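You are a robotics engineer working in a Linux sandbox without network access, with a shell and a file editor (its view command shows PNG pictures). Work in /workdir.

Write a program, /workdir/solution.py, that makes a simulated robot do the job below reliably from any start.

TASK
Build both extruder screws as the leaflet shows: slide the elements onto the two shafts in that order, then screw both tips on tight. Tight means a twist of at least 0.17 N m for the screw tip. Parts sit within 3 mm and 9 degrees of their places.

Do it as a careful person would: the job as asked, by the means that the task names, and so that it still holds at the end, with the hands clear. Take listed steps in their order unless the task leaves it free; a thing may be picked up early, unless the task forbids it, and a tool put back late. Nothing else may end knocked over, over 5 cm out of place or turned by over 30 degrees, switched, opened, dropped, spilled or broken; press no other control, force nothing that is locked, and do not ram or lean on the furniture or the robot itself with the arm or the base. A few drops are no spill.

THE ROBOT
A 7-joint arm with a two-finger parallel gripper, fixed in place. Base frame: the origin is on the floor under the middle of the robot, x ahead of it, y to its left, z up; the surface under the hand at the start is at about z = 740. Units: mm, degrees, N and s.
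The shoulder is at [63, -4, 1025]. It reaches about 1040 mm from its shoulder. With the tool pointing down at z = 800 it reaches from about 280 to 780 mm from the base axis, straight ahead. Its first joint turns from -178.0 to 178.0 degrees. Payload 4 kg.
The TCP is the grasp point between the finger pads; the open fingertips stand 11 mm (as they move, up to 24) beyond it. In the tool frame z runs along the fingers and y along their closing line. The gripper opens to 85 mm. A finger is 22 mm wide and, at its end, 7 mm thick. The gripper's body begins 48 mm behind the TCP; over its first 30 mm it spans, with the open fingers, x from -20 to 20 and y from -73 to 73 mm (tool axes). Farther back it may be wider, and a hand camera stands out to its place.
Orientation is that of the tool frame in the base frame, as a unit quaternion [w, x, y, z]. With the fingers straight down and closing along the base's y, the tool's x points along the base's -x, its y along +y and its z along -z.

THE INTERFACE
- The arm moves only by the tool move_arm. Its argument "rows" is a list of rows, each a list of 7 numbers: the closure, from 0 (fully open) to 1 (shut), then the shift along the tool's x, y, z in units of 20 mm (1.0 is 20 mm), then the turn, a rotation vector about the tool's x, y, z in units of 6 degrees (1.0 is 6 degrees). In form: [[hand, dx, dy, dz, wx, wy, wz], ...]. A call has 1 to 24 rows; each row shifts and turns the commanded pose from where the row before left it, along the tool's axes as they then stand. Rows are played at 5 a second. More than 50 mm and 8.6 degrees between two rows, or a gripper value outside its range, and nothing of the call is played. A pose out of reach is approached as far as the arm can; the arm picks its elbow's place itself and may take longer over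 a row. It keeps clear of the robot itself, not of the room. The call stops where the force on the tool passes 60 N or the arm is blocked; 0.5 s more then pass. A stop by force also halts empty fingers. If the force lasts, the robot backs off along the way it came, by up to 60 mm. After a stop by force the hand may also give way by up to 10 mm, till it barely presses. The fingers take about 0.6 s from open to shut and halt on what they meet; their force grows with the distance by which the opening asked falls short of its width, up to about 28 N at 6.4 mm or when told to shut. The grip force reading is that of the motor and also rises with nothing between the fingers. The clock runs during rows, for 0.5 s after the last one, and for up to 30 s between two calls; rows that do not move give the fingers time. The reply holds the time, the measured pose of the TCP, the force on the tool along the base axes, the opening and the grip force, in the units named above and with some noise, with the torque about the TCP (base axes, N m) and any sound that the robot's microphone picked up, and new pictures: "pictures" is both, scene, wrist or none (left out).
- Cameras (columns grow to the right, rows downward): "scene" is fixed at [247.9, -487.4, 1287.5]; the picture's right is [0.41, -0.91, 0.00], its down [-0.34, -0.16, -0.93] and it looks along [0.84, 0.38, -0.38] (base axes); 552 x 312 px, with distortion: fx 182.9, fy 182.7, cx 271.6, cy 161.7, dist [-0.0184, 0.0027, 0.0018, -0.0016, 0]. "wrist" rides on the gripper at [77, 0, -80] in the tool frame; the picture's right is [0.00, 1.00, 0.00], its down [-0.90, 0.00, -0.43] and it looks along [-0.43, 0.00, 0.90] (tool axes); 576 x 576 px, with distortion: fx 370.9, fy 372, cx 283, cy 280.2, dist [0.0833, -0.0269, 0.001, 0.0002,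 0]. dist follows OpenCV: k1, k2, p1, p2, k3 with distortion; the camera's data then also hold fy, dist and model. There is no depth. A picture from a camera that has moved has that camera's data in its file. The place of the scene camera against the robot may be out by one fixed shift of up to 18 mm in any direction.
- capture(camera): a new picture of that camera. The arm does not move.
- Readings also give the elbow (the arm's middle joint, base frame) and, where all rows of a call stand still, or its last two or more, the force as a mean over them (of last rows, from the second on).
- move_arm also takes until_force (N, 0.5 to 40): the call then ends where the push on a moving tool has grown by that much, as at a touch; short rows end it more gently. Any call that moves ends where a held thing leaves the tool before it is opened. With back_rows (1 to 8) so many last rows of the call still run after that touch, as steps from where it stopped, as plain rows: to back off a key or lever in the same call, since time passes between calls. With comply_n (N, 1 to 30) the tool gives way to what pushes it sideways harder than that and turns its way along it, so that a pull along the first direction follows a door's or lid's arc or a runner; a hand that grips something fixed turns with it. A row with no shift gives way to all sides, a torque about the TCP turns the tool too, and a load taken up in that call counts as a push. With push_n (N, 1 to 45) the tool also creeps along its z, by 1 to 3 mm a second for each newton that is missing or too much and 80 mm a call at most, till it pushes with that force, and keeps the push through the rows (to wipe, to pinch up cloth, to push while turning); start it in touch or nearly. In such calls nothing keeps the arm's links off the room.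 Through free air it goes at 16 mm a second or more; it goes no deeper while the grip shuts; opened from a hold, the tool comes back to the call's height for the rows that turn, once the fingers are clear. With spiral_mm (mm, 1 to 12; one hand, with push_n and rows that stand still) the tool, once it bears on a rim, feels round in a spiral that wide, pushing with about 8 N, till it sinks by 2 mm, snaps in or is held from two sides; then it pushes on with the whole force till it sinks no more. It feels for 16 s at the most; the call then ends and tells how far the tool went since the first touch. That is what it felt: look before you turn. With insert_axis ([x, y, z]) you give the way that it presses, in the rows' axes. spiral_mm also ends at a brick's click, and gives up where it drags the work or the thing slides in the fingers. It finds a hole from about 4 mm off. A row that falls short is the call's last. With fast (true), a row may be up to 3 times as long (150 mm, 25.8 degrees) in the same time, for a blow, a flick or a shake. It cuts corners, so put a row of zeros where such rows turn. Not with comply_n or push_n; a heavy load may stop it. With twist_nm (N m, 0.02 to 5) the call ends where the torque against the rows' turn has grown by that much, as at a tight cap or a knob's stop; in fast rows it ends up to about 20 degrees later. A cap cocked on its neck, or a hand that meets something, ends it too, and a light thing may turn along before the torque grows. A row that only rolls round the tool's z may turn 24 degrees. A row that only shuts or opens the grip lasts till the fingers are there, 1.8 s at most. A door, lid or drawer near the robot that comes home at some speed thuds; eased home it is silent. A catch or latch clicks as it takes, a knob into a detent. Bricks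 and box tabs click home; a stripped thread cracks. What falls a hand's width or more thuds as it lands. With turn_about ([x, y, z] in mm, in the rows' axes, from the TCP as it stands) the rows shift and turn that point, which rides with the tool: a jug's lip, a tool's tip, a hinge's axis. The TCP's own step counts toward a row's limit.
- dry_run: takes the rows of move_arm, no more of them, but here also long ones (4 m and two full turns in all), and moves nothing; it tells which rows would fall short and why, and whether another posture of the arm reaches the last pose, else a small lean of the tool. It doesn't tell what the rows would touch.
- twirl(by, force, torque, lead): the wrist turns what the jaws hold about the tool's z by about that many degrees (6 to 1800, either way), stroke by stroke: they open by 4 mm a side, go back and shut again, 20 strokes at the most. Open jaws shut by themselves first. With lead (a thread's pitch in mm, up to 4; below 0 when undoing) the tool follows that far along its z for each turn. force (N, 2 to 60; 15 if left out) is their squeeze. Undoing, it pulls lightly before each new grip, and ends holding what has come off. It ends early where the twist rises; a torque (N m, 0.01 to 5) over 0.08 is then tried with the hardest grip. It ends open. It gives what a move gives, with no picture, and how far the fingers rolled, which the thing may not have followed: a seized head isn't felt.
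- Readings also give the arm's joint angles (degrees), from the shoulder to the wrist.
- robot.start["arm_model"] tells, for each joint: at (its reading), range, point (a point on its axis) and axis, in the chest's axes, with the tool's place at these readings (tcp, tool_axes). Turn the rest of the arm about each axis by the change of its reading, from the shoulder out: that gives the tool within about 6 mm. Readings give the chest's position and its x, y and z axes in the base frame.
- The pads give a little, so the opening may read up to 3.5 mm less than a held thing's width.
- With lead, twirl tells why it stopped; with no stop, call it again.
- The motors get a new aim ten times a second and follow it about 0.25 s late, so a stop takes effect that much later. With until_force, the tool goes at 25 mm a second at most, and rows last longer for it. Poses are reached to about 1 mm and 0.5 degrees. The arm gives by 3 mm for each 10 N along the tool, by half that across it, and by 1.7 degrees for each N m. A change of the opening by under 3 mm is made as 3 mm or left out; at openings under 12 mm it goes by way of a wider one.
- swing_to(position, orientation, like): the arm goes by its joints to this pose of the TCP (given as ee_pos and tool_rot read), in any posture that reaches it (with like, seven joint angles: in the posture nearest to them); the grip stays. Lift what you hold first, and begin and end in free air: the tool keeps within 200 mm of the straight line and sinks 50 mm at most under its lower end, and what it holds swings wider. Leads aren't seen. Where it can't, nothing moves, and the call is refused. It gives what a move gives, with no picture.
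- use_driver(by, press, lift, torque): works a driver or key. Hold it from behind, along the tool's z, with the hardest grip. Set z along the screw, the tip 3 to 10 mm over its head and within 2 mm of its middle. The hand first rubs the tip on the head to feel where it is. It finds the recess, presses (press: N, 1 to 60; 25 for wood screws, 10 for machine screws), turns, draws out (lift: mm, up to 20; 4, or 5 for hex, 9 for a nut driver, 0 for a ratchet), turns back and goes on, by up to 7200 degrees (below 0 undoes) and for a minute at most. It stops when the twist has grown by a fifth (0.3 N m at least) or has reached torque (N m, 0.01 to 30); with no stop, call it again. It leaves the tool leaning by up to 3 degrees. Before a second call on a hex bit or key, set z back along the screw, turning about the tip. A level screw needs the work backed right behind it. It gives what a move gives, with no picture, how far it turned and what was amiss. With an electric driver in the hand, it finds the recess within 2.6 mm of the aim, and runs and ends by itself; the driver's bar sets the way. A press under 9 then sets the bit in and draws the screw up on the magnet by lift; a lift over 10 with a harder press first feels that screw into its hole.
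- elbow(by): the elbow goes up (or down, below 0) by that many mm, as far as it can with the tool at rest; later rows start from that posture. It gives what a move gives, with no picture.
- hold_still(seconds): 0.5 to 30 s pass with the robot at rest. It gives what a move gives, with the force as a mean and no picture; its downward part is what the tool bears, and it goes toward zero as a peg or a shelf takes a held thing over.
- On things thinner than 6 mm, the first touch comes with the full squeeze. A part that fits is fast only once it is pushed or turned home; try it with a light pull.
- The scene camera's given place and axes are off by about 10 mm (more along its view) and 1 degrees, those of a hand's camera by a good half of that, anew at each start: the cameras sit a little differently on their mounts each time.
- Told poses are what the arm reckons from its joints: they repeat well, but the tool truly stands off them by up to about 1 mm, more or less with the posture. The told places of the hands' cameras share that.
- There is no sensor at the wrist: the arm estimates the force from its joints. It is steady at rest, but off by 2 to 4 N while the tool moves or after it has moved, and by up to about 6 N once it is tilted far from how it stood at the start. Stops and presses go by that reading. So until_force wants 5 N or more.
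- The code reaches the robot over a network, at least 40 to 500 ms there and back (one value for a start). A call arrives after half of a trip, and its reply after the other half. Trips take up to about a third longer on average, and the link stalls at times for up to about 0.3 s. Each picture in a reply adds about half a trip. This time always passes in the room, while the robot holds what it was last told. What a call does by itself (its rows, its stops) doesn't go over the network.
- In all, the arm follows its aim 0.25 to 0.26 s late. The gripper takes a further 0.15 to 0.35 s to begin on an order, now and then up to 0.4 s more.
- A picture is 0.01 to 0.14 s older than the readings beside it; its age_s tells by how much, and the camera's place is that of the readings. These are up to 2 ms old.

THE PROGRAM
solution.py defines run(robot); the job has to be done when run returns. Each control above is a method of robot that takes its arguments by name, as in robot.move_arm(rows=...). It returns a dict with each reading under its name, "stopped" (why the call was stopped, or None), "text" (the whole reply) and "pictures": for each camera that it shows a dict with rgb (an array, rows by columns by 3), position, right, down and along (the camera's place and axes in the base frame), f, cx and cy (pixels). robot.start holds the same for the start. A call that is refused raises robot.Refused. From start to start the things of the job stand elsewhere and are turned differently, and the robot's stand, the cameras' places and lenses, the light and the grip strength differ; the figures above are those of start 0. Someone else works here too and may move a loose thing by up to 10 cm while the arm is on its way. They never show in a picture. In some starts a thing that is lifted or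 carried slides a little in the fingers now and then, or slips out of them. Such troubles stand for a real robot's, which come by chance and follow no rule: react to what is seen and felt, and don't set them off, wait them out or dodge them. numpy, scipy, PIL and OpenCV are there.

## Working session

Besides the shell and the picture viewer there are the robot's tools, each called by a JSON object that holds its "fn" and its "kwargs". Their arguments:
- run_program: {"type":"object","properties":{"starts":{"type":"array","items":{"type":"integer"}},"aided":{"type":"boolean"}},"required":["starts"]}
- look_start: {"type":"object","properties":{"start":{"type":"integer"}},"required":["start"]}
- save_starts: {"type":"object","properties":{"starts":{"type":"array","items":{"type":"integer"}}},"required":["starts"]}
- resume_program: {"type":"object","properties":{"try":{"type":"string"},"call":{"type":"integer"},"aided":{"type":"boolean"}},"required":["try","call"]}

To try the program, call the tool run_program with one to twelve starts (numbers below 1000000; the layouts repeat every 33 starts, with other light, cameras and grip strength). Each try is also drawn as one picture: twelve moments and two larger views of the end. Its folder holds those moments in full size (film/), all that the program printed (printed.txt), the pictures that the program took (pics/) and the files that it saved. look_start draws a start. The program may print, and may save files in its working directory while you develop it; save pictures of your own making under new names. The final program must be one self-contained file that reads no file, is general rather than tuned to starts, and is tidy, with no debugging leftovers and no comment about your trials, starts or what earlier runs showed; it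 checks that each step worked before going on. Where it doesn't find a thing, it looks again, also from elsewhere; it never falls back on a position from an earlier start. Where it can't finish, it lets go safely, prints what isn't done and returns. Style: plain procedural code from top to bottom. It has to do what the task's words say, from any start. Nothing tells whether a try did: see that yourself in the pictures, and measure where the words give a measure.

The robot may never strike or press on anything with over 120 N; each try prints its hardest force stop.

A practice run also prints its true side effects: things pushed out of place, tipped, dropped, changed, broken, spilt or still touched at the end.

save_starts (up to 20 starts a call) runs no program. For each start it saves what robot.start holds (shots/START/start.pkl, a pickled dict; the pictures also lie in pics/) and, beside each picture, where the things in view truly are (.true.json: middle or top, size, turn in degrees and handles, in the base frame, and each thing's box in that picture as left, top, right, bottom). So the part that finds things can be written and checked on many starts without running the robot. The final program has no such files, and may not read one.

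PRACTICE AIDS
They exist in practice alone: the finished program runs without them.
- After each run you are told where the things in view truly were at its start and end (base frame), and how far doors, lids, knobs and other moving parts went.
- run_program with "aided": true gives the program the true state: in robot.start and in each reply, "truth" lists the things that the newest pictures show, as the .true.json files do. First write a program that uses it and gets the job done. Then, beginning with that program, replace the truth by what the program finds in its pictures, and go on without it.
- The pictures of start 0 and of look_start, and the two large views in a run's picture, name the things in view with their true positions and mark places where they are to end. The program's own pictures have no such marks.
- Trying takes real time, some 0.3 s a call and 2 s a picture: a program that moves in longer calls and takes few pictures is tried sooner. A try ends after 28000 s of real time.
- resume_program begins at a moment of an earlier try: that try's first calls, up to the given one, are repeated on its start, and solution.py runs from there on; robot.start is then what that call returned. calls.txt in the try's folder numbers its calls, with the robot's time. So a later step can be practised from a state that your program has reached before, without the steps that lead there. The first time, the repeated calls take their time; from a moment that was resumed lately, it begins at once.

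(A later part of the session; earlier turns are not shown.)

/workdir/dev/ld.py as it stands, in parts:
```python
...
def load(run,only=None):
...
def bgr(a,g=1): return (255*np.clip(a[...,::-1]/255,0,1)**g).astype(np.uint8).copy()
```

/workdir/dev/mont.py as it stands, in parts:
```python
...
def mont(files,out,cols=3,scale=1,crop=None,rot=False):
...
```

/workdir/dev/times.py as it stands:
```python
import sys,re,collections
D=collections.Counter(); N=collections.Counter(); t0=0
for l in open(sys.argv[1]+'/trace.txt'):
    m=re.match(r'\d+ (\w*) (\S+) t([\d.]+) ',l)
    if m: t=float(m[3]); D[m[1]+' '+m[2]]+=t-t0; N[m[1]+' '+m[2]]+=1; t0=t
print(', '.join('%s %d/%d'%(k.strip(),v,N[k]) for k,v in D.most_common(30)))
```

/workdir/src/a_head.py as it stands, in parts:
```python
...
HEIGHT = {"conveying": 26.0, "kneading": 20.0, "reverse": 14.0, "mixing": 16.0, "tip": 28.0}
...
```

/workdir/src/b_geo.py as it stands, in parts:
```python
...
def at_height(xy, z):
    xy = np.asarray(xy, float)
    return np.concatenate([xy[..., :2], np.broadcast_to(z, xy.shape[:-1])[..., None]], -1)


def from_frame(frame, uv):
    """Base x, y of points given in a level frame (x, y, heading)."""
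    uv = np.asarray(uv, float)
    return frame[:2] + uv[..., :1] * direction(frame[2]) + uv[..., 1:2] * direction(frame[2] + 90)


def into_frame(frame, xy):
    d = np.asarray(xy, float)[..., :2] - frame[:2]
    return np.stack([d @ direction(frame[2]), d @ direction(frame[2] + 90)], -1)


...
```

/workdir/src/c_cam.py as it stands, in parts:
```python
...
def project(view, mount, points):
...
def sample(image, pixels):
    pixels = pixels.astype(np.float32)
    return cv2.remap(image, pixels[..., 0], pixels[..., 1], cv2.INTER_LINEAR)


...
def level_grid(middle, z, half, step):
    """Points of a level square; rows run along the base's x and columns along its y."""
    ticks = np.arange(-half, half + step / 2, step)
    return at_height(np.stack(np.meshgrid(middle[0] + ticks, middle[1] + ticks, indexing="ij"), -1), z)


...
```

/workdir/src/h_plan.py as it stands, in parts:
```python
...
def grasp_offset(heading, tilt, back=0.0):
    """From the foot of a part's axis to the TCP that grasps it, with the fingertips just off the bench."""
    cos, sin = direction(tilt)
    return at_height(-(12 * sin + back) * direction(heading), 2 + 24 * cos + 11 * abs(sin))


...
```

{"fn": "resume_program", "kwargs": {"try": "022_start15", "call": 357, "aided": true}}

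```text
start 15: the program ran to its end; ended at 710 s after 41 calls; force stops 0; side effects: none; picture: runs/025_start15/film.png
truly, at the start (base frame, mm): conveying element middle [570.0, -3.0, 753.0], turned -141.0 degrees; kneading block middle [611.0, 101.0, 750.0], turned -116.0 degrees; reverse element middle [676.0, 208.0, 747.0], turned 46.0 degrees; conveying element middle [462.0, 246.0, 753.0], turned -143.0 degrees; mixing element middle [636.0, 284.0, 748.0], turned 142.0 degrees; kneading block middle [758.0, 161.0, 750.0], turned -68.0 degrees; conveying element middle [837.0, 18.0, 753.0], turned 60.0 degrees; conveying element middle [687.0, -328.0, 753.0], turned -105.0 degrees; kneading block middle [616.0, -184.0, 750.0], turned 100.0 degrees; reverse element middle [626.0, -25.0, 747.0], turned -62.0 degrees; conveying element middle [828.0, -162.0, 753.0], turned 106.0 degrees; mixing element middle [734.0, -181.0, 748.0], turned -127.0 degrees; kneading block middle [633.0, -250.0, 750.0], turned -166.0 degrees; conveying element middle [774.0, -21.0, 753.0], turned -129.0 degrees; screw tip middle [635.0, -128.0, 754.0], turned 164.0 degrees; screw tip middle [546.0, -238.0, 754.0], turned 3.0 degrees
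truly, at the end (base frame, mm): conveying element middle [690.0, 45.0, 789.0], turned 90.0 degrees; kneading block middle [690.0, 45.0, 888.0], turned -92.0 degrees; reverse element middle [690.0, 45.0, 829.0], turned -91.0 degrees; conveying element middle [690.0, -45.0, 789.0], turned -90.0 degrees; mixing element middle [690.0, 45.0, 870.0], turned 28.0 degrees; kneading block middle [690.0, -45.0, 888.0], turned -90.0 degrees; conveying element middle [690.0, 45.0, 849.0], turned 88.0 degrees; conveying element middle [690.0, 45.0, 911.0], turned -93.0 degrees; kneading block middle [690.0, -45.0, 812.0], turned 90.0 degrees; reverse element middle [690.0, -45.0, 829.0], turned -89.0 degrees; conveying element middle [690.0, -45.0, 849.0], turned 90.0 degrees; mixing element middle [690.0, -45.0, 870.0], turned -150.0 degrees; kneading block middle [690.0, 45.0, 812.0], turned 89.0 degrees; conveying element middle [690.0, -45.0, 911.0], turned -90.0 degrees; screw tip middle [690.0, 45.0, 938.0], turned -55.0 degrees; screw tip middle [546.0, -238.0, 754.0], turned 3.0 degrees
pull 8 STOP 0.1 -0.2 23.6
pull 12 STOP 6.4 -1.9 23.6
pull 16 no 6.6 -12.4 23.6
pull 22 no 7.4 -12.4 23.6
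pull 30 no 6.7 -13.4 23.6
slide 12 STOP 5.6 5.5 24.0
slide 20 no 9.7 -11.4 24.0
slide 30 no 8.5 -12.7 24.0
side 10 [688.1, 45.7, 950.4] [-2.3, -8.9, 1.4] 24.0 22.8
side 20 [688.3, 46.3, 950.0] [-3.5, -18.8, 1.8] 24.0 22.4
side 28 [688.4, 46.6, 949.9] [-4.0, -26.7, 2.1] 24.0 22.6
side 34 [688.6, 46.8, 949.8] [-4.9, -33.1, 1.4] 24.0 23.0
```

```bash
cd /workdir; cat > dev/t15.py <<'E'
from ld import *
KIND={'conveying element':'conveying','kneading block':'kneading','reverse element':'reverse','mixing element':'mixing','screw tip':'tip'}
for run in sys.argv[1:]:
    L=pickle.load(open(run+'/log.pkl','rb')); print(run); prev=None; E=[]
    for i,d in enumerate(L):
        if d['tag'][0] in('measure_in_hand','thread_element','screw_tip') and d['tcp'][2]>985:
            T=[t for t in d['truth'] if t['name'] in KIND and np.linalg.norm(t['centre']-d['tcp'])<35]
            if not T: continue
            t=T[0]; foot=np.array(t['centre'])-[0,0,HEIGHT[KIND[t['name']]]/2]
            e=foot-(d['tcp']-grasp_offset(d['heading'],d['tilt'])); e=np.r_[into_frame(np.array([0,0,d['heading']]),e),e[2]]
            E.append(e)
            if abs(e).max()>2.6 or t['tilt']>2: print('  ',i,d['tag'][0],t['name'],round(d['tilt']),np.round(e,1),t['tilt'])
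    print('  mean',np.round(np.median(E,0),1),'sd',np.round(np.std(E,0),1))
E
python3 dev/t15.py runs/018_start10 runs/022_start{17,23,28,15}; grep -B12 -A6 "# pick None" runs/022_start15/trace.txt | cut -c1-150 | grep -E "#|VIEW"; for r in 018_start10 022_start17 022_start23 022_start28 022_start15; do grep "lower<find_stub" runs/$r/trace.txt | grep -c stopped; grep "lower<thread" runs/$r/trace.txt | grep stopped | awk '{print $7}' | tr -d ']' | tr '\n' ' '; echo; done
```

```text
runs/018_start10
  mean [-0.9 -0.1  0.2] sd [1.2 0.3 1.1]
runs/022_start17
   45 measure_in_hand conveying element 35 [ 3.8  0.4 -2.3] 0
   46 thread_element conveying element 35 [ 3.7 -0.1 -2.5] 0
   59 measure_in_hand mixing element 35 [2.6 0.2 1. ] 0
   60 thread_element mixing element 35 [3.8 0.  0.4] 0
   79 measure_in_hand conveying element 35 [4.8 0.  1. ] 0
   80 thread_element conveying element 35 [3.9 0.3 0.6] 0
   84 measure_in_hand conveying element 21 [ 2.7  0.4 -0.7] 0
   85 thread_element conveying element 21 [ 2.7 -0.  -0.9] 0
  mean [0.5 0.1 0.5] sd [1.7 0.4 1.1]
runs/022_start23
   50 measure_in_hand conveying element 35 [ 3.8 -0.4 -1.3] 0
   51 thread_element conveying element 35 [ 3.5 -0.2 -1.7] 0
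  mean [0.2 0.2 0. ] sd [1.2 0.4 1.1]
runs/022_start28
   46 thread_element reverse element 35 [-0.4 -0.2 -2.8] 1
   50 measure_in_hand conveying element 35 [ 2.9 -0.3  2.1] 1
   51 thread_element conveying element 35 [3.2 0.2 2.3] 1
  mean [ 0.  -0.   1.2] sd [1.2 0.4 1.1]
runs/022_start15
   40 measure_in_hand reverse element 35 [4.6 0.2 1.2] 0
   41 thread_element reverse element 35 [ 5.4 -0.5  1. ] 1
   60 measure_in_hand mixing element 35 [ 2.5 -0.2  2.7] 0
   65 measure_in_hand kneading block 35 [ 3.7 -0.7 -1. ] 0
   66 thread_element kneading block 35 [ 3.8 -0.8 -1.4] 0
   75 measure_in_hand conveying element 35 [ 5.9 -0.4  1.6] 0
   76 thread_element conveying element 35 [5.4 0.7 0.3] 0
  mean [ 0.3 -0.3  0.4] sd [2.2 0.5 1.1]
284 VIEW 77 look_along<look_at_shafts 
   # fit_part conveying 0 DONE
   # choose_part conveying [775. -21.] doubt1.3 h-72 t28 back0.0 cost14.6 room3.1 direct1
286 VIEW 78 pick<fit_part 
   # measure conveying [774.5 -21.5] z740.0 -> [([774.0, -21.0, 753.0], [740.0, 766.0], -129.0, 0)]
289 VIEW 79 pick<fit_part 
   # measure conveying [774. -21.] z740.0 -> [([774.0, -21.0, 753.0], [740.0, 766.0], -129.0, 0)]
   # pick None
   # choose_part conveying [774. -21.] doubt1.0 h-72 t28 back0.0 cost16.4 room2.5 direct1
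293 VIEW 80 pick<fit_part 
   # measure conveying [774.4 -21.4] z740.0 -> [([774.0, -21.0, 753.0], [740.0, 766.0], -129.0, 0)]
7
h60 h60 h84 h-33 h73 
4
926.5 947.2 947.0 947.7 948.5 953.1 952.8 863.4 943.0 943.0 
3
863.0 947.3 946.1 946.5 946.7 946.8 947.2 
0

0
936.3 935.2 939.6 939.4 
```

```bash
cd /workdir; sed -i 's/t(\[\\d.\]+) /t([\\d.]+) /' dev/times.py; f(){ sed 's/ r[0-9.]* / /; s/ j\[[^]]*\]//; s/the force on the tool changed.*//; s/{.until_force.: 8}//; s/ Tz[-0-9.]*//' | cut -c1-140; }; grep -E "^(29[0-9]|30[0-3]) " runs/022_start15/trace.txt | f; echo; awk '/lower<thread.*94[67]\.[0-9]\].*stopped/ && !d {d=1; for(i=NR-8;i<NR;i++) print b[i]; n=14} n>0 {print; n--} {b[NR]=$0}' runs/022_start17/trace.txt | f; echo;  awk '/lower<thread.*94[67]\.[0-9]\].*stopped/ && !d {d=1; for(i=NR-6;i<NR;i++) print b[i]; n=9} n>0 {print; n--} {b[NR]=$0}' runs/022_start23/trace.txt | f
```

```text
290  pick<fit_part t490.8 [768.6, -14.0, 768.9] h-72 t28 F[1.3, -0.5, 1.2] w41.6 g0.0  stopped in row 11: 
291  rise<hover t492.5 [768.0, -13.7, 993.4] h-72 t28 F[0.9, -0.3, 0.5] w42.0 g0.1   
292  travel<hover t493.5 [772.1, -16.0, 992.4] h-72 t28 F[0.1, -0.9, 0.1] w42.0 g0.1   
293 VIEW 80 pick<fit_part 
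294  pick<fit_part t495.6 [772.2, -15.2, 814.1] h-72 t28 F[0.6, -0.6, -0.2] w42.0 g0.1   
295 VIEW 81 pick<fit_part 
296  pick<fit_part t498.4 [772.2, -15.2, 768.6] h-72 t28 F[1.6, -0.8, 0.6] w42.0 g0.0   
297  set_opening<pick t499.8 [772.0, -15.8, 768.7] h-72 t28 F[1.3, -0.5, 0.1] w29.2 g23.0   
298  rise<pick t501.3 [771.4, -16.4, 992.6] h-72 t28 F[1.2, -0.1, -1.7] w29.2 g22.6   
299 VIEW 82 measure_in_hand<thread_element [('conveying', [773.0, -22.0, 977.0], -129.0, 0)]
300  travel<thread_element t503.6 [685.7, -41.6, 992.9] h-33 t28 F[1.9, -0.7, 0.4] w29.2 g22.2   
301 VIEW 83 thread_element<fit_part [('conveying', [689.0, -44.0, 977.0], -90.0, 0)]
302  find_stub<thread_element t504.6 [685.2, -42.7, 969.0] h-33 t28 F[0.9, 0.7, 1.1] w29.2 g22.8   
303  lower<find_stub t508.0 [686.3, -41.7, 943.6] h-33 t28 F[3.7, -0.2, 1.0] w29.2 g22.9   

161 VIEW 45 measure_in_hand<thread_element [('conveying', [611.0, 193.0, 977.0], 97.0, 0)]
   # measure conveying [607.7 194.9] z966.3 -> [([611.0, 193.0, 977.0], [964.0, 990.0], 97.0, 0)]
162  travel<thread_element t309.1 [529.3, 105.3, 993.5] h-42 t35 F[-0.1, 1.2, -1.4] w28.3 g43.7   
163 VIEW 46 thread_element<fit_part [('conveying', [537.0, 98.0, 976.0], 90.0, 0)]
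164  find_stub<thread_element t310.3 [529.0, 105.7, 969.6] h-42 t35 F[0.1, 1.6, -2.1] w28.3 g44.2   
165  lower<find_stub t313.9 [531.2, 103.1, 947.2] h-42 t36 F[1.0, 1.3, -2.2] w28.3 g43.4  stopped in row 14: 
166  thread_element<fit_part t314.6 [531.0, 103.0, 950.5] h-42 t36 F[-1.2, 2.2, -2.8] w28.3 g43.5   
167  thread_element<fit_part t315.8 [531.0, 103.5, 955.8] h-34 t36 F[0.0, 0.9, -1.8] w28.3 g43.8   
168  lower<thread_element t317.9 [530.6, 101.4, 947.2] h-34 t36 F[-1.3, -0.5, -0.1] w28.3 g43.9  stopped in row 7: 
169  thread_element<fit_part t318.7 [530.6, 102.6, 949.4] h-34 t36 F[-0.1, -0.8, -1.6] w28.3 g43.5   
170  thread_element<fit_part t320.0 [533.6, 106.5, 954.2] h-52 t36 F[-2.2, -1.1, -1.9] w28.3 g44.0   
171  lower<thread_element t322.0 [532.9, 104.2, 947.0] h-52 t36 F[-1.5, -0.1, 0.3] w28.3 g43.1  stopped in row 7: 
172  thread_element<fit_part t322.8 [532.8, 104.6, 949.9] h-52 t36 F[-1.0, 1.3, -1.2] w28.3 g43.6   
173  thread_element<fit_part t324.3 [530.5, 102.0, 954.8] h-24 t36 F[-0.7, 1.1, -2.0] w28.3 g43.3   
174  lower<thread_element t326.2 [529.8, 100.2, 947.7] h-25 t36 F[-2.5, -0.2, 1.0] w28.3 g43.8  stopped in row 7: 
175  thread_element<fit_part t326.9 [530.1, 100.9, 950.0] h-25 t36 F[-3.0, 1.0, -0.5] w28.3 g43.8   
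176  thread_element<fit_part t328.7 [535.4, 107.1, 954.3] h-61 t36 F[-1.8, -0.2, -1.5] w28.3 g43.9   
177  lower<thread_element t330.6 [534.5, 105.4, 948.5] h-61 t36 F[-3.4, -2.1, -1.3] w28.3 g43.9  stopped in row 7: 
178  thread_element<fit_part t331.4 [535.2, 106.2, 951.3] h-61 t36 F[-2.7, -2.5, -2.9] w28.3 g43.4   
179  thread_element<fit_part t333.6 [529.4, 100.7, 954.1] h-15 t36 F[-2.2, -3.5, -2.2] w28.3 g43.9   
180  lower<thread_element t334.9 [529.5, 100.7, 953.1] h-16 t36 F[-3.2, -2.2, -1.1] w28.3 g44.0  stopped in row 4: 
181  thread_element<fit_part t335.6 [529.4, 100.6, 954.3] h-15 t36 F[-3.4, -2.9, -3.2] w28.3 g43.3   

177  travel<thread_element t351.7 [407.6, -411.5, 992.7] h-2 t35 F[-2.0, -1.0, -1.6] w28.4 g28.6   
178 VIEW 51 thread_element<fit_part [('conveying', [418.0, -412.0, 976.0], -135.0, 0)]
179  find_stub<thread_element t353.2 [406.4, -411.8, 968.4] h-2 t35 F[0.2, -1.2, -1.4] w28.4 g28.6   
180  lower<find_stub t356.8 [409.5, -412.7, 946.6] h-2 t35 F[4.1, -2.1, 4.3] w28.4 g29.3   
181  thread_element<fit_part t357.7 [409.6, -412.8, 946.6] h-2 t35 F[4.8, -2.5, 0.8] w28.4 g28.5   
182  thread_element<fit_part t359.0 [408.0, -413.2, 954.6] h7 t35 F[4.8, -2.6, -3.0] w28.4 g28.5   
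183  lower<thread_element t361.4 [409.3, -414.5, 947.3] h7 t35 F[-0.4, -2.2, -0.3] w28.4 g29.0  stopped in row 7: 
184  thread_element<fit_part t362.3 [409.1, -414.3, 950.3] h7 t35 F[-1.0, -0.5, -2.4] w28.4 g28.7   
185  thread_element<fit_part t363.9 [408.5, -411.5, 955.9] h-11 t35 F[-1.5, -2.2, -3.4] w28.4 g29.0   
186  lower<thread_element t366.3 [409.7, -411.5, 946.1] h-11 t35 F[-0.4, -0.9, 0.8] w28.4 g28.9  stopped in row 7: 
187  thread_element<fit_part t367.2 [408.8, -411.6, 948.8] h-11 t35 F[0.1, -1.5, -1.6] w28.4 g28.9   
188  thread_element<fit_part t368.9 [407.7, -417.1, 954.6] h16 t35 F[-0.5, 0.4, -1.9] w28.4 g28.8   
189  lower<thread_element t371.2 [409.7, -416.8, 946.5] h16 t36 F[-0.1, -0.9, 1.4] w28.4 g28.5  stopped in row 7: 
190  thread_element<fit_part t372.2 [409.1, -416.9, 949.0] h16 t36 F[1.1, -0.6, -2.6] w28.4 g28.7   
191  thread_element<fit_part t374.2 [408.4, -410.3, 955.7] h-20 t35 F[-1.2, 0.8, -1.8] w28.4 g28.9   
```

```bash
cd /workdir; cat > dev/ds.py <<'E'
from ld import *
KIND={'conveying element':'conveying','kneading block':'kneading','reverse element':'reverse','mixing element':'mixing','screw tip':'tip'}
def views(run,keep):
    L=pickle.load(open(run+'/log.pkl','rb'))
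    files=sorted(glob.glob(f'{run}/pics/*_wrist.png'),key=lambda f:int(os.path.basename(f).split('_')[0]))[1:]
    assert len(files)==len(L),(run,len(files),len(L))
    for i,(d,f) in enumerate(zip(L,files)):
        v=SimpleNamespace(**d); v.index=i; v.file=f; v.run=run
        if keep(v): v.rgb=cv2.imread(f)[...,::-1].astype(np.float32); v.w=SimpleNamespace(mount=L[-1]['mount'] if i<12 else v.mount,stand=v.stand,leaflet=v.leaflet,stack_top=v.stack_top); yield v
def cases(runs):
    for run in runs:
        for v in views(run,lambda v:v.calls or (v.tag[0] in('thread_element','screw_tip') and v.tcp[2]>985)):
            if v.calls:
                kind,xy,z,reach=v.calls[0][:4]; phase='hand' if z>800 else 'hover' if v.tcp[2]>950 else 'near'
            else: xy=v.tcp[:2]; z=v.tcp[2]-27; phase='shaft'; kind=None
            T=[t for t in v.truth or [] if t['name'] in KIND and np.linalg.norm(t['centre'][:2]-xy)<18 and abs(t['foot_top_z'][0]-z)<20]
            if T:
                t=T[0]; yield SimpleNamespace(v=v,kind=KIND[t['name']],phase=phase,guess=xy if phase!='shaft' else np.array(t['centre'][:2]),z=z,xy=np.array(t['centre'][:2]),yaw=t['yaw'],tz=t['foot_top_z'][0],tilt=t['tilt'])
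RUNS=['runs/018_start10']+sorted(glob.glob('runs/022_*'))
E
cat > dev/t16.py <<'E'
from ds import *
C=list(cases(RUNS)); print(len(C)); ims=[]; rng=np.random.default_rng(1)
for ph in ('hover','near','hand'):
  for k in ('conveying','kneading','reverse','mixing','tip'):
    c=[c for c in C if c.kind==k and c.phase==ph]; c=[c[i] for i in np.linspace(0,len(c)-1,12 if k in('conveying','kneading') else 4).astype(int)]
    for x in c:
        g=level_grid((0,0),0,22,.38)[...,:2]; P=at_height(from_frame(np.r_[x.xy,x.yaw],g),x.z+HEIGHT[k])
        ims.append(bgr(sample(x.v.rgb,project(x.v,x.v.w.mount,P)),.6))
mont(ims,'v.png',12,1)
E
python3 dev/t16.py
```

```text
310
```

View /workdir/v.png

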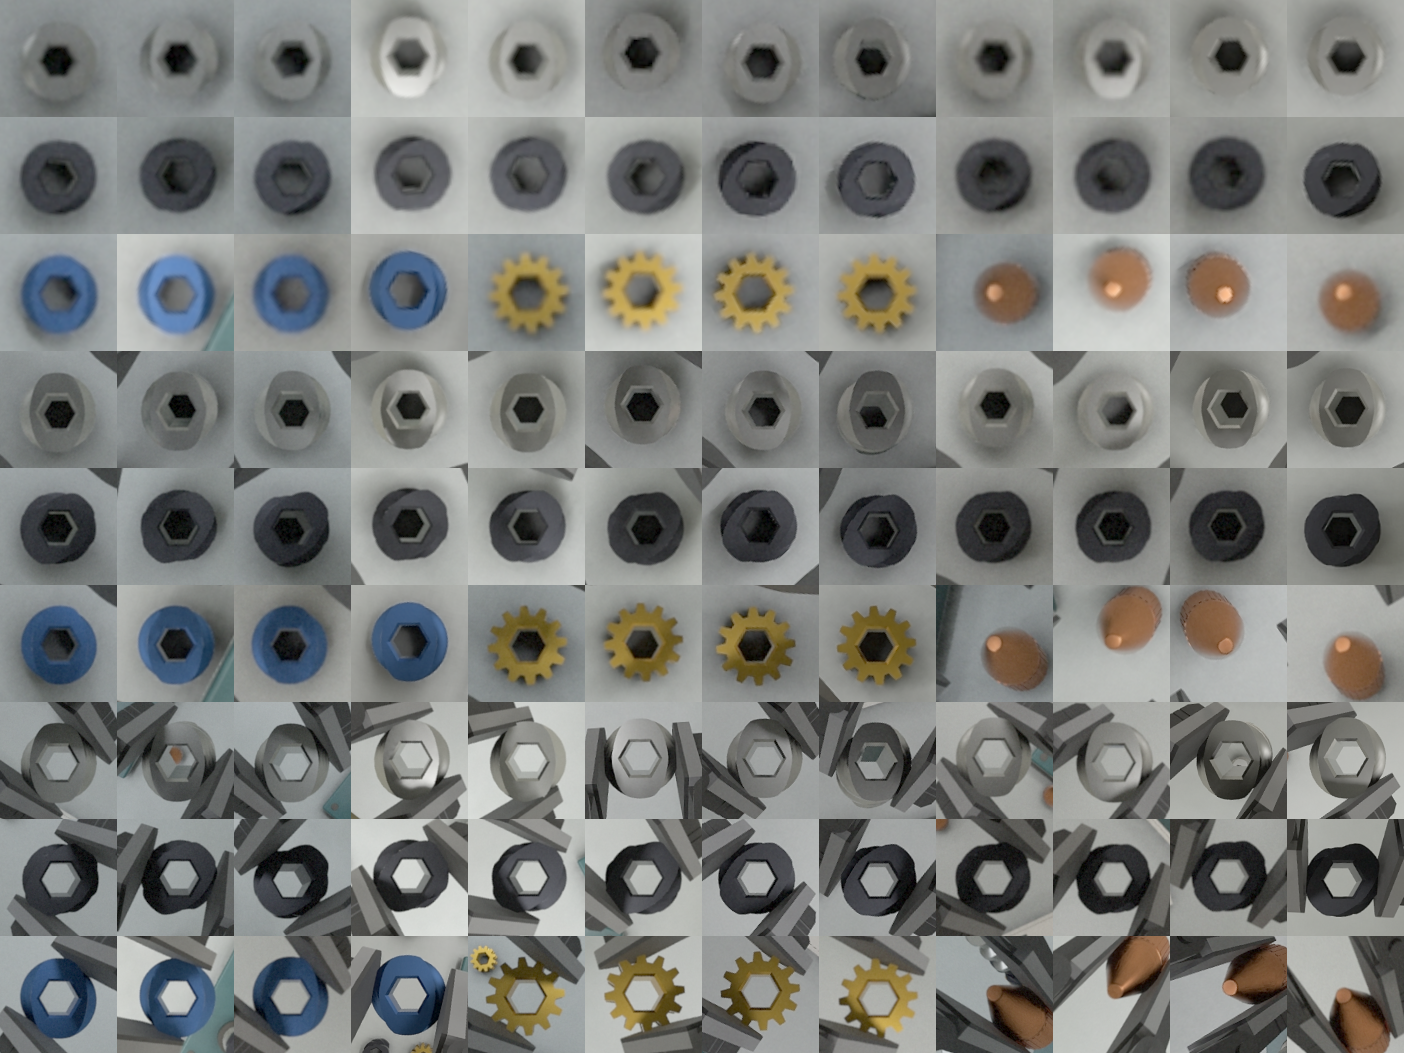

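```bash
cd /workdir; wc -l src/*.py; cat src/a_head.py src/b_geo.py src/c_cam.py src/d_move.py
```

```text
   36 src/a_head.py
   44 src/b_geo.py
   91 src/c_cam.py
  111 src/d_move.py
   96 src/e_stand.py
  142 src/f_parts.py
   45 src/g_fit.py
  136 src/h_plan.py
   61 src/i_survey.py
  182 src/j_act.py
   40 src/k_main.py
  984 total
"""Builds the two extruder screws: threads the elements onto the shafts, then screws the tips on."""
from types import SimpleNamespace

import cv2
import numpy as np
from scipy.ndimage import maximum_filter1d
from scipy.optimize import least_squares
from scipy.spatial.transform import Rotation

# The job, as the leaflet shows it: every step is done on both shafts.
ORDER = ["conveying", "kneading", "reverse", "conveying", "mixing", "kneading", "conveying"]
HEIGHT = {"conveying": 26.0, "kneading": 20.0, "reverse": 14.0, "mixing": 16.0, "tip": 28.0}
RADIUS = {"conveying": 14.5, "kneading": 14.5, "reverse": 14.5, "mixing": 14.5, "tip": 12.0}
BORE, BORE_MOUTH = 6.3, 7.2
TIGHT = 0.2

# The stand. Its own axes run away from the robot and along the plate to the left.
TABLE_Z, PLATE_Z, SEAT_Z, HEX_TOP_Z, SHAFT_TOP_Z = 740.0, 756.0, 776.0, 924.0, 934.0
PLATE_HALF = np.array([45.0, 95.0])
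PLATE_SCREWS = np.array([[-33.0, -83.0], [-33.0, 83.0], [33.0, -83.0], [33.0, 83.0]])
SHAFTS = np.array([[0.0, 45.0], [0.0, -45.0]])
LEAFLET_HALF = 210.0

# The robot.
SHOULDER = np.array([60.0, 0.0, 1025.0])
UPPER_ARM, FOREARM, WRIST_TO_TCP = 420.8, 314.4, 309.5
FULL_OPENING = 85.0
TRAVEL_Z = 992.0
TILTS = {35.0: 0.0, 28.0: 0.6, 43.0: 0.6, 21.0: 2.0, 52.0: 2.0, 12.0: 2.0, 0.0: 0.0, -10.0: 2.0, -20.0: 2.0}
DETOUR, IMPOSSIBLE = 14.0, 100.0


class Trouble(Exception):
    """A step that could not be done."""


# ---------------------------------------------------------------- geometry

def wrap(angle, period=360.0):
    return (angle + period / 2) % period - period / 2


def direction(angle):
    """Level unit vector(s) at that many degrees from the base's x."""
    a = np.radians(angle)
    return np.stack([np.cos(a), np.sin(a)], -1)


def azimuth(point):
    return np.degrees(np.arctan2(point[1] - SHOULDER[1], point[0] - SHOULDER[0]))


def at_height(xy, z):
    xy = np.asarray(xy, float)
    return np.concatenate([xy[..., :2], np.broadcast_to(z, xy.shape[:-1])[..., None]], -1)


def from_frame(frame, uv):
    """Base x, y of points given in a level frame (x, y, heading)."""
    uv = np.asarray(uv, float)
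    return frame[:2] + uv[..., :1] * direction(frame[2]) + uv[..., 1:2] * direction(frame[2] + 90)


def into_frame(frame, xy):
    d = np.asarray(xy, float)[..., :2] - frame[:2]
    return np.stack([d @ direction(frame[2]), d @ direction(frame[2] + 90)], -1)


def tool_axes(heading, tilt):
    """The tool's axes with its camera side toward heading and the fingers swung that way by tilt."""
    c, s = direction(heading)
    ct, st = direction(tilt)
    return np.array([[c * ct, s, c * st], [s * ct, -c, s * st], [st, 0.0, -ct]])


def measured_axes(reading):
    q = reading["tool_rot"]
    return Rotation.from_quat([q[1], q[2], q[3], q[0]]).as_matrix()


# ---------------------------------------------------------------- the hand's camera

def make_view(picture, reading):
    """A picture with the camera's told place and the state of the hand."""
    u, _, vt = np.linalg.svd(np.array([picture["right"], picture["down"], picture["along"]]).T)
    return SimpleNamespace(
        rgb=np.asarray(picture["rgb"], np.float32), place=np.array(picture["position"], float), axes=u @ vt,
        focal=np.array([picture["f"], picture.get("fy", picture["f"])]),
        middle=np.array([picture["cx"], picture["cy"]]), dist=picture.get("dist", [0.0] * 5),
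        tcp=np.array(reading["ee_pos"], float), tool=measured_axes(reading), width=reading["width"])


def take_view(w):
    return make_view(w.robot.capture(camera="wrist")["pictures"]["wrist"], w.reading)


def camera_pose(view, mount):
    """The camera's place and axes, corrected by how it sits on its mount (shift, then turn)."""
    turn = Rotation.from_rotvec(mount[3:], degrees=True).as_matrix()
    return view.place + view.axes @ mount[:3], view.axes @ turn


def project(view, mount, points):
    place, axes = camera_pose(view, mount)
    q = (points - place) @ axes
    depth = np.maximum(q[..., 2], 1.0)
    x, y = np.clip(q[..., 0] / depth, -1.3, 1.3), np.clip(q[..., 1] / depth, -1.3, 1.3)
    k1, k2, p1, p2, k3 = view.dist
    r2 = x * x + y * y
    gain = 1 + r2 * (k1 + r2 * (k2 + r2 * k3))
    bent = [x * gain + 2 * p1 * x * y + p2 * (r2 + 2 * x * x), y * gain + p1 * (r2 + 2 * y * y) + 2 * p2 * x * y]
    return np.stack(bent, -1) * view.focal + view.middle


def sample(image, pixels):
    pixels = pixels.astype(np.float32)
    return cv2.remap(image, pixels[..., 0], pixels[..., 1], cv2.INTER_LINEAR)


def window(image, offset, size):
    """A square of the image about its middle plus an offset (rows, columns)."""
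    middle = (np.array(image.shape) - 1) / 2 + offset
    return cv2.getRectSubPix(image, (size, size), (float(middle[1]), float(middle[0])))


def level_grid(middle, z, half, step):
    """Points of a level square; rows run along the base's x and columns along its y."""
    ticks = np.arange(-half, half + step / 2, step)
    return at_height(np.stack(np.meshgrid(middle[0] + ticks, middle[1] + ticks, indexing="ij"), -1), z)


def box_corners(xs, ys, zs):
    return np.array([[x, y, z] for x in xs for y in ys for z in zs], float)


def blot(mask, pixels):
    cv2.fillConvexPoly(mask, cv2.convexHull(np.round(pixels).astype(np.int32)), 0)


def fingertip_z(opening):
    """How far the fingertips stand beyond the TCP."""
    return np.interp(opening, [0, 30, 50, 70, 85], [24.5, 24.0, 22.0, 17.0, 11.0])


def finger_boxes(opening):
    """The two fingers as boxes (x, y and z ranges) in the tool frame."""
    inner, tip = opening / 2, fingertip_z(opening)
    knuckle = np.interp(opening, [0, 47, 85], [62, 67, 74])
    one = [((-11, 11), (inner, inner + 7.5), (tip - 38, tip)),
           ((-8, 8), (inner + 7.5, inner + 14), (tip - 38, tip - 9)),
           ((-19.5, 19.5), (inner - 2, inner + 16), (tip - 60, tip - 38)),
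           ((-13.5, 13.5), (inner + 16, inner + 35), (tip - 60, tip - 40)),
           ((-13.5, 13.5), (20, knuckle), (-90, tip - 60))]
    return one + [(xs, (-ys[1], -ys[0]), zs) for xs, ys, zs in one]


def open_sight(view, mount, margin=3):
    """Mask of the pixels that the robot's own hand does not hide."""
    mask = np.ones(view.rgb.shape[:2], np.float32)
    for box in finger_boxes(view.width) + [((-20, 20), (-40, 40), (-78, -46))]:
        blot(mask, project(view, mount, view.tcp + box_corners(*box) @ view.tool.T))
    return cv2.erode(mask, np.ones((2 * margin + 1,) * 2, np.uint8), borderValue=0)


def table_colour(view):
    """The colour of the bench top, which fills most of the picture's upper half."""
    pixels = view.rgb[:view.rgb.shape[0] // 2:4, ::4].reshape(-1, 3)
    light = pixels.sum(1)
    return np.median(pixels[light > 0.6 * np.percentile(light, 85)], axis=0)


# ---------------------------------------------------------------- moving

def adopt_measured_pose(w):
    """Takes the measured pose as the commanded one, as the robot does after a stop."""
    w.place, w.axes = np.array(w.reading["ee_pos"], float), measured_axes(w.reading)
    heading = np.degrees(np.arctan2(w.axes[0, 1], -w.axes[1, 1]))
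    rough = w.reading["joint angles"][6] + azimuth(w.place)
    w.heading = rough + wrap(heading - rough)
    w.tilt = np.degrees(np.arctan2(w.axes[2, 0], -w.axes[2, 2]))


def follow(w, poses, step, settle, **options):
    """Leads the tool along close-set poses (x, y, z, heading, tilt). Tells whether it got through without a stop."""
    change = np.diff(poses, axis=0)
    effort = np.maximum(np.linalg.norm(change[:, :3], axis=1) / step, np.linalg.norm(change[:, 3:], axis=1) / 7.5)
    effort = np.r_[0, np.cumsum(effort + 1e-9)]
    rows, place, axes = [], w.place, w.axes
    for mark in np.linspace(0, effort[-1], int(np.ceil(effort[-1])) + 1)[1:]:
        pose = np.array([np.interp(mark, effort, column) for column in poses.T])
        spin = Rotation.from_matrix(axes.T @ tool_axes(*pose[3:])).as_rotvec(degrees=True)
        rows.append([w.closure, *(axes.T @ (pose[:3] - place) / 20).tolist(), *(spin / 6).tolist()])
        place, axes = pose[:3], tool_axes(*pose[3:])
    rows += [[w.closure, 0, 0, 0, 0, 0, 0]] * settle
    for first in range(0, len(rows), 24):
        w.reading = w.robot.move_arm(rows=rows[first:first + 24], **options)
        if w.reading["stopped"] or "out of reach" in w.reading["text"]:
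            adopt_measured_pose(w)
            return False
    w.place, w.axes, (w.heading, w.tilt) = place, axes, poses[-1, 3:]
    return True


def move(w, place, heading=None, tilt=None, step=45.0, settle=0, **options):
    """Moves the tool in a straight line."""
    goal = [*place, w.heading if heading is None else heading, w.tilt if tilt is None else tilt]
    return follow(w, np.array([[*w.place, w.heading, w.tilt], goal]), step, settle, **options)


def rise(w):
    if w.place[2] < TRAVEL_Z - 3:
        move(w, at_height(w.place, TRAVEL_Z))


def travel(w, place, heading, tilt):
    """Goes round the robot, above everything on the bench, with the wrist neither too near nor too far."""
    rise(w)
    if abs(w.reading["joint angles"][2]) > 55:
        w.reading = w.robot.elbow(by=300)
    ends = [[np.linalg.norm(p[:2] - SHOULDER[:2]), azimuth(p), p[2], h, t]
            for p, h, t in ((w.place, w.heading, w.tilt), (place, heading, tilt))]
    out, around, z, headings, tilts = np.linspace(*ends, 60).T
    along, aside = WRIST_TO_TCP * np.sin(np.radians(tilts)) * direction(headings - around).T
    wrist = np.hypot(out - along, aside)
    wrist = np.clip(wrist, min(330, wrist[0], wrist[-1]), max(650, wrist[0], wrist[-1]))
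    xy = SHOULDER[:2] + direction(around) * (along + np.sqrt(np.maximum(wrist ** 2 - aside ** 2, 0)))[:, None]
    return follow(w, np.column_stack([xy, z, headings, tilts]), 45.0, 1)


def set_opening(w, opening):
    closure = float(1 - opening / FULL_OPENING)
    if closure != w.closure:
        w.closure = closure
        w.reading = w.robot.move_arm(rows=[[closure, 0, 0, 0, 0, 0, 0]] * 2)


def roll(w, opening, heading):
    """Sets the opening, then turns the upright hand briskly about its own axis."""
    w.closure = float(1 - opening / FULL_OPENING)
    count = int(np.ceil(abs(heading - w.heading) / 22))
    rows = [[w.closure, 0, 0, 0, 0, 0, float(w.heading - heading) / count / 6]] * count
    w.reading = w.robot.move_arm(rows=[[w.closure, 0, 0, 0, 0, 0, 0]] * 2 + rows)
    w.heading, w.axes = heading, tool_axes(heading, 0.0)
    if w.reading["stopped"]:
        adopt_measured_pose(w)


def swing(w, place, heading, tilt):
    """Goes by the joints to a pose in free air, ending with the elbow up."""
    q = Rotation.from_matrix(tool_axes(heading, tilt)).as_quat()
    toward = azimuth(place - WRIST_TO_TCP * tool_axes(heading, tilt)[:, 2])
    w.reading = w.robot.swing_to(position=[float(v) for v in place], orientation=[float(q[i]) for i in (3, 0, 1, 2)],
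                                 like=[float(toward), 15, 0, 80, 0, 85 - float(tilt), float(heading - toward)])
    adopt_measured_pose(w)


def tcp_for_camera(w, camera_place, heading, tilt):
    return camera_place - tool_axes(heading, tilt) @ w.camera_in_tool


def look_from_above(w, target, heading=None, height=420.0, by_joints=False):
    """A view with a point of the bench in the middle of the part that the fingers leave free."""
    out = np.linalg.norm(target[:2] - SHOULDER[:2])
    camera = SHOULDER[:2] + direction(azimuth(target)) * np.clip(out, 470, 620)
    heading = azimuth(target) if heading is None else heading
    tilt = 9.5 + np.degrees(np.arctan2((target[:2] - camera) @ direction(heading), height))
    place = tcp_for_camera(w, at_height(camera, TABLE_Z + height), heading, tilt)
    if by_joints:
        swing(w, place, heading, tilt)
    travel(w, place, heading, tilt)
    return take_view(w)


def look_along(w, target, heading, tilt, above_axis):
    """A view with the target that many degrees above the camera's axis."""
    slant = np.radians(tilt - 25.5 + above_axis)
    place = tcp_for_camera(w, target, heading, tilt)
    place += np.r_[-np.tan(slant) * direction(heading), 1.0] * (TRAVEL_Z - place[2])
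    travel(w, place, heading, tilt)
    return take_view(w)
```

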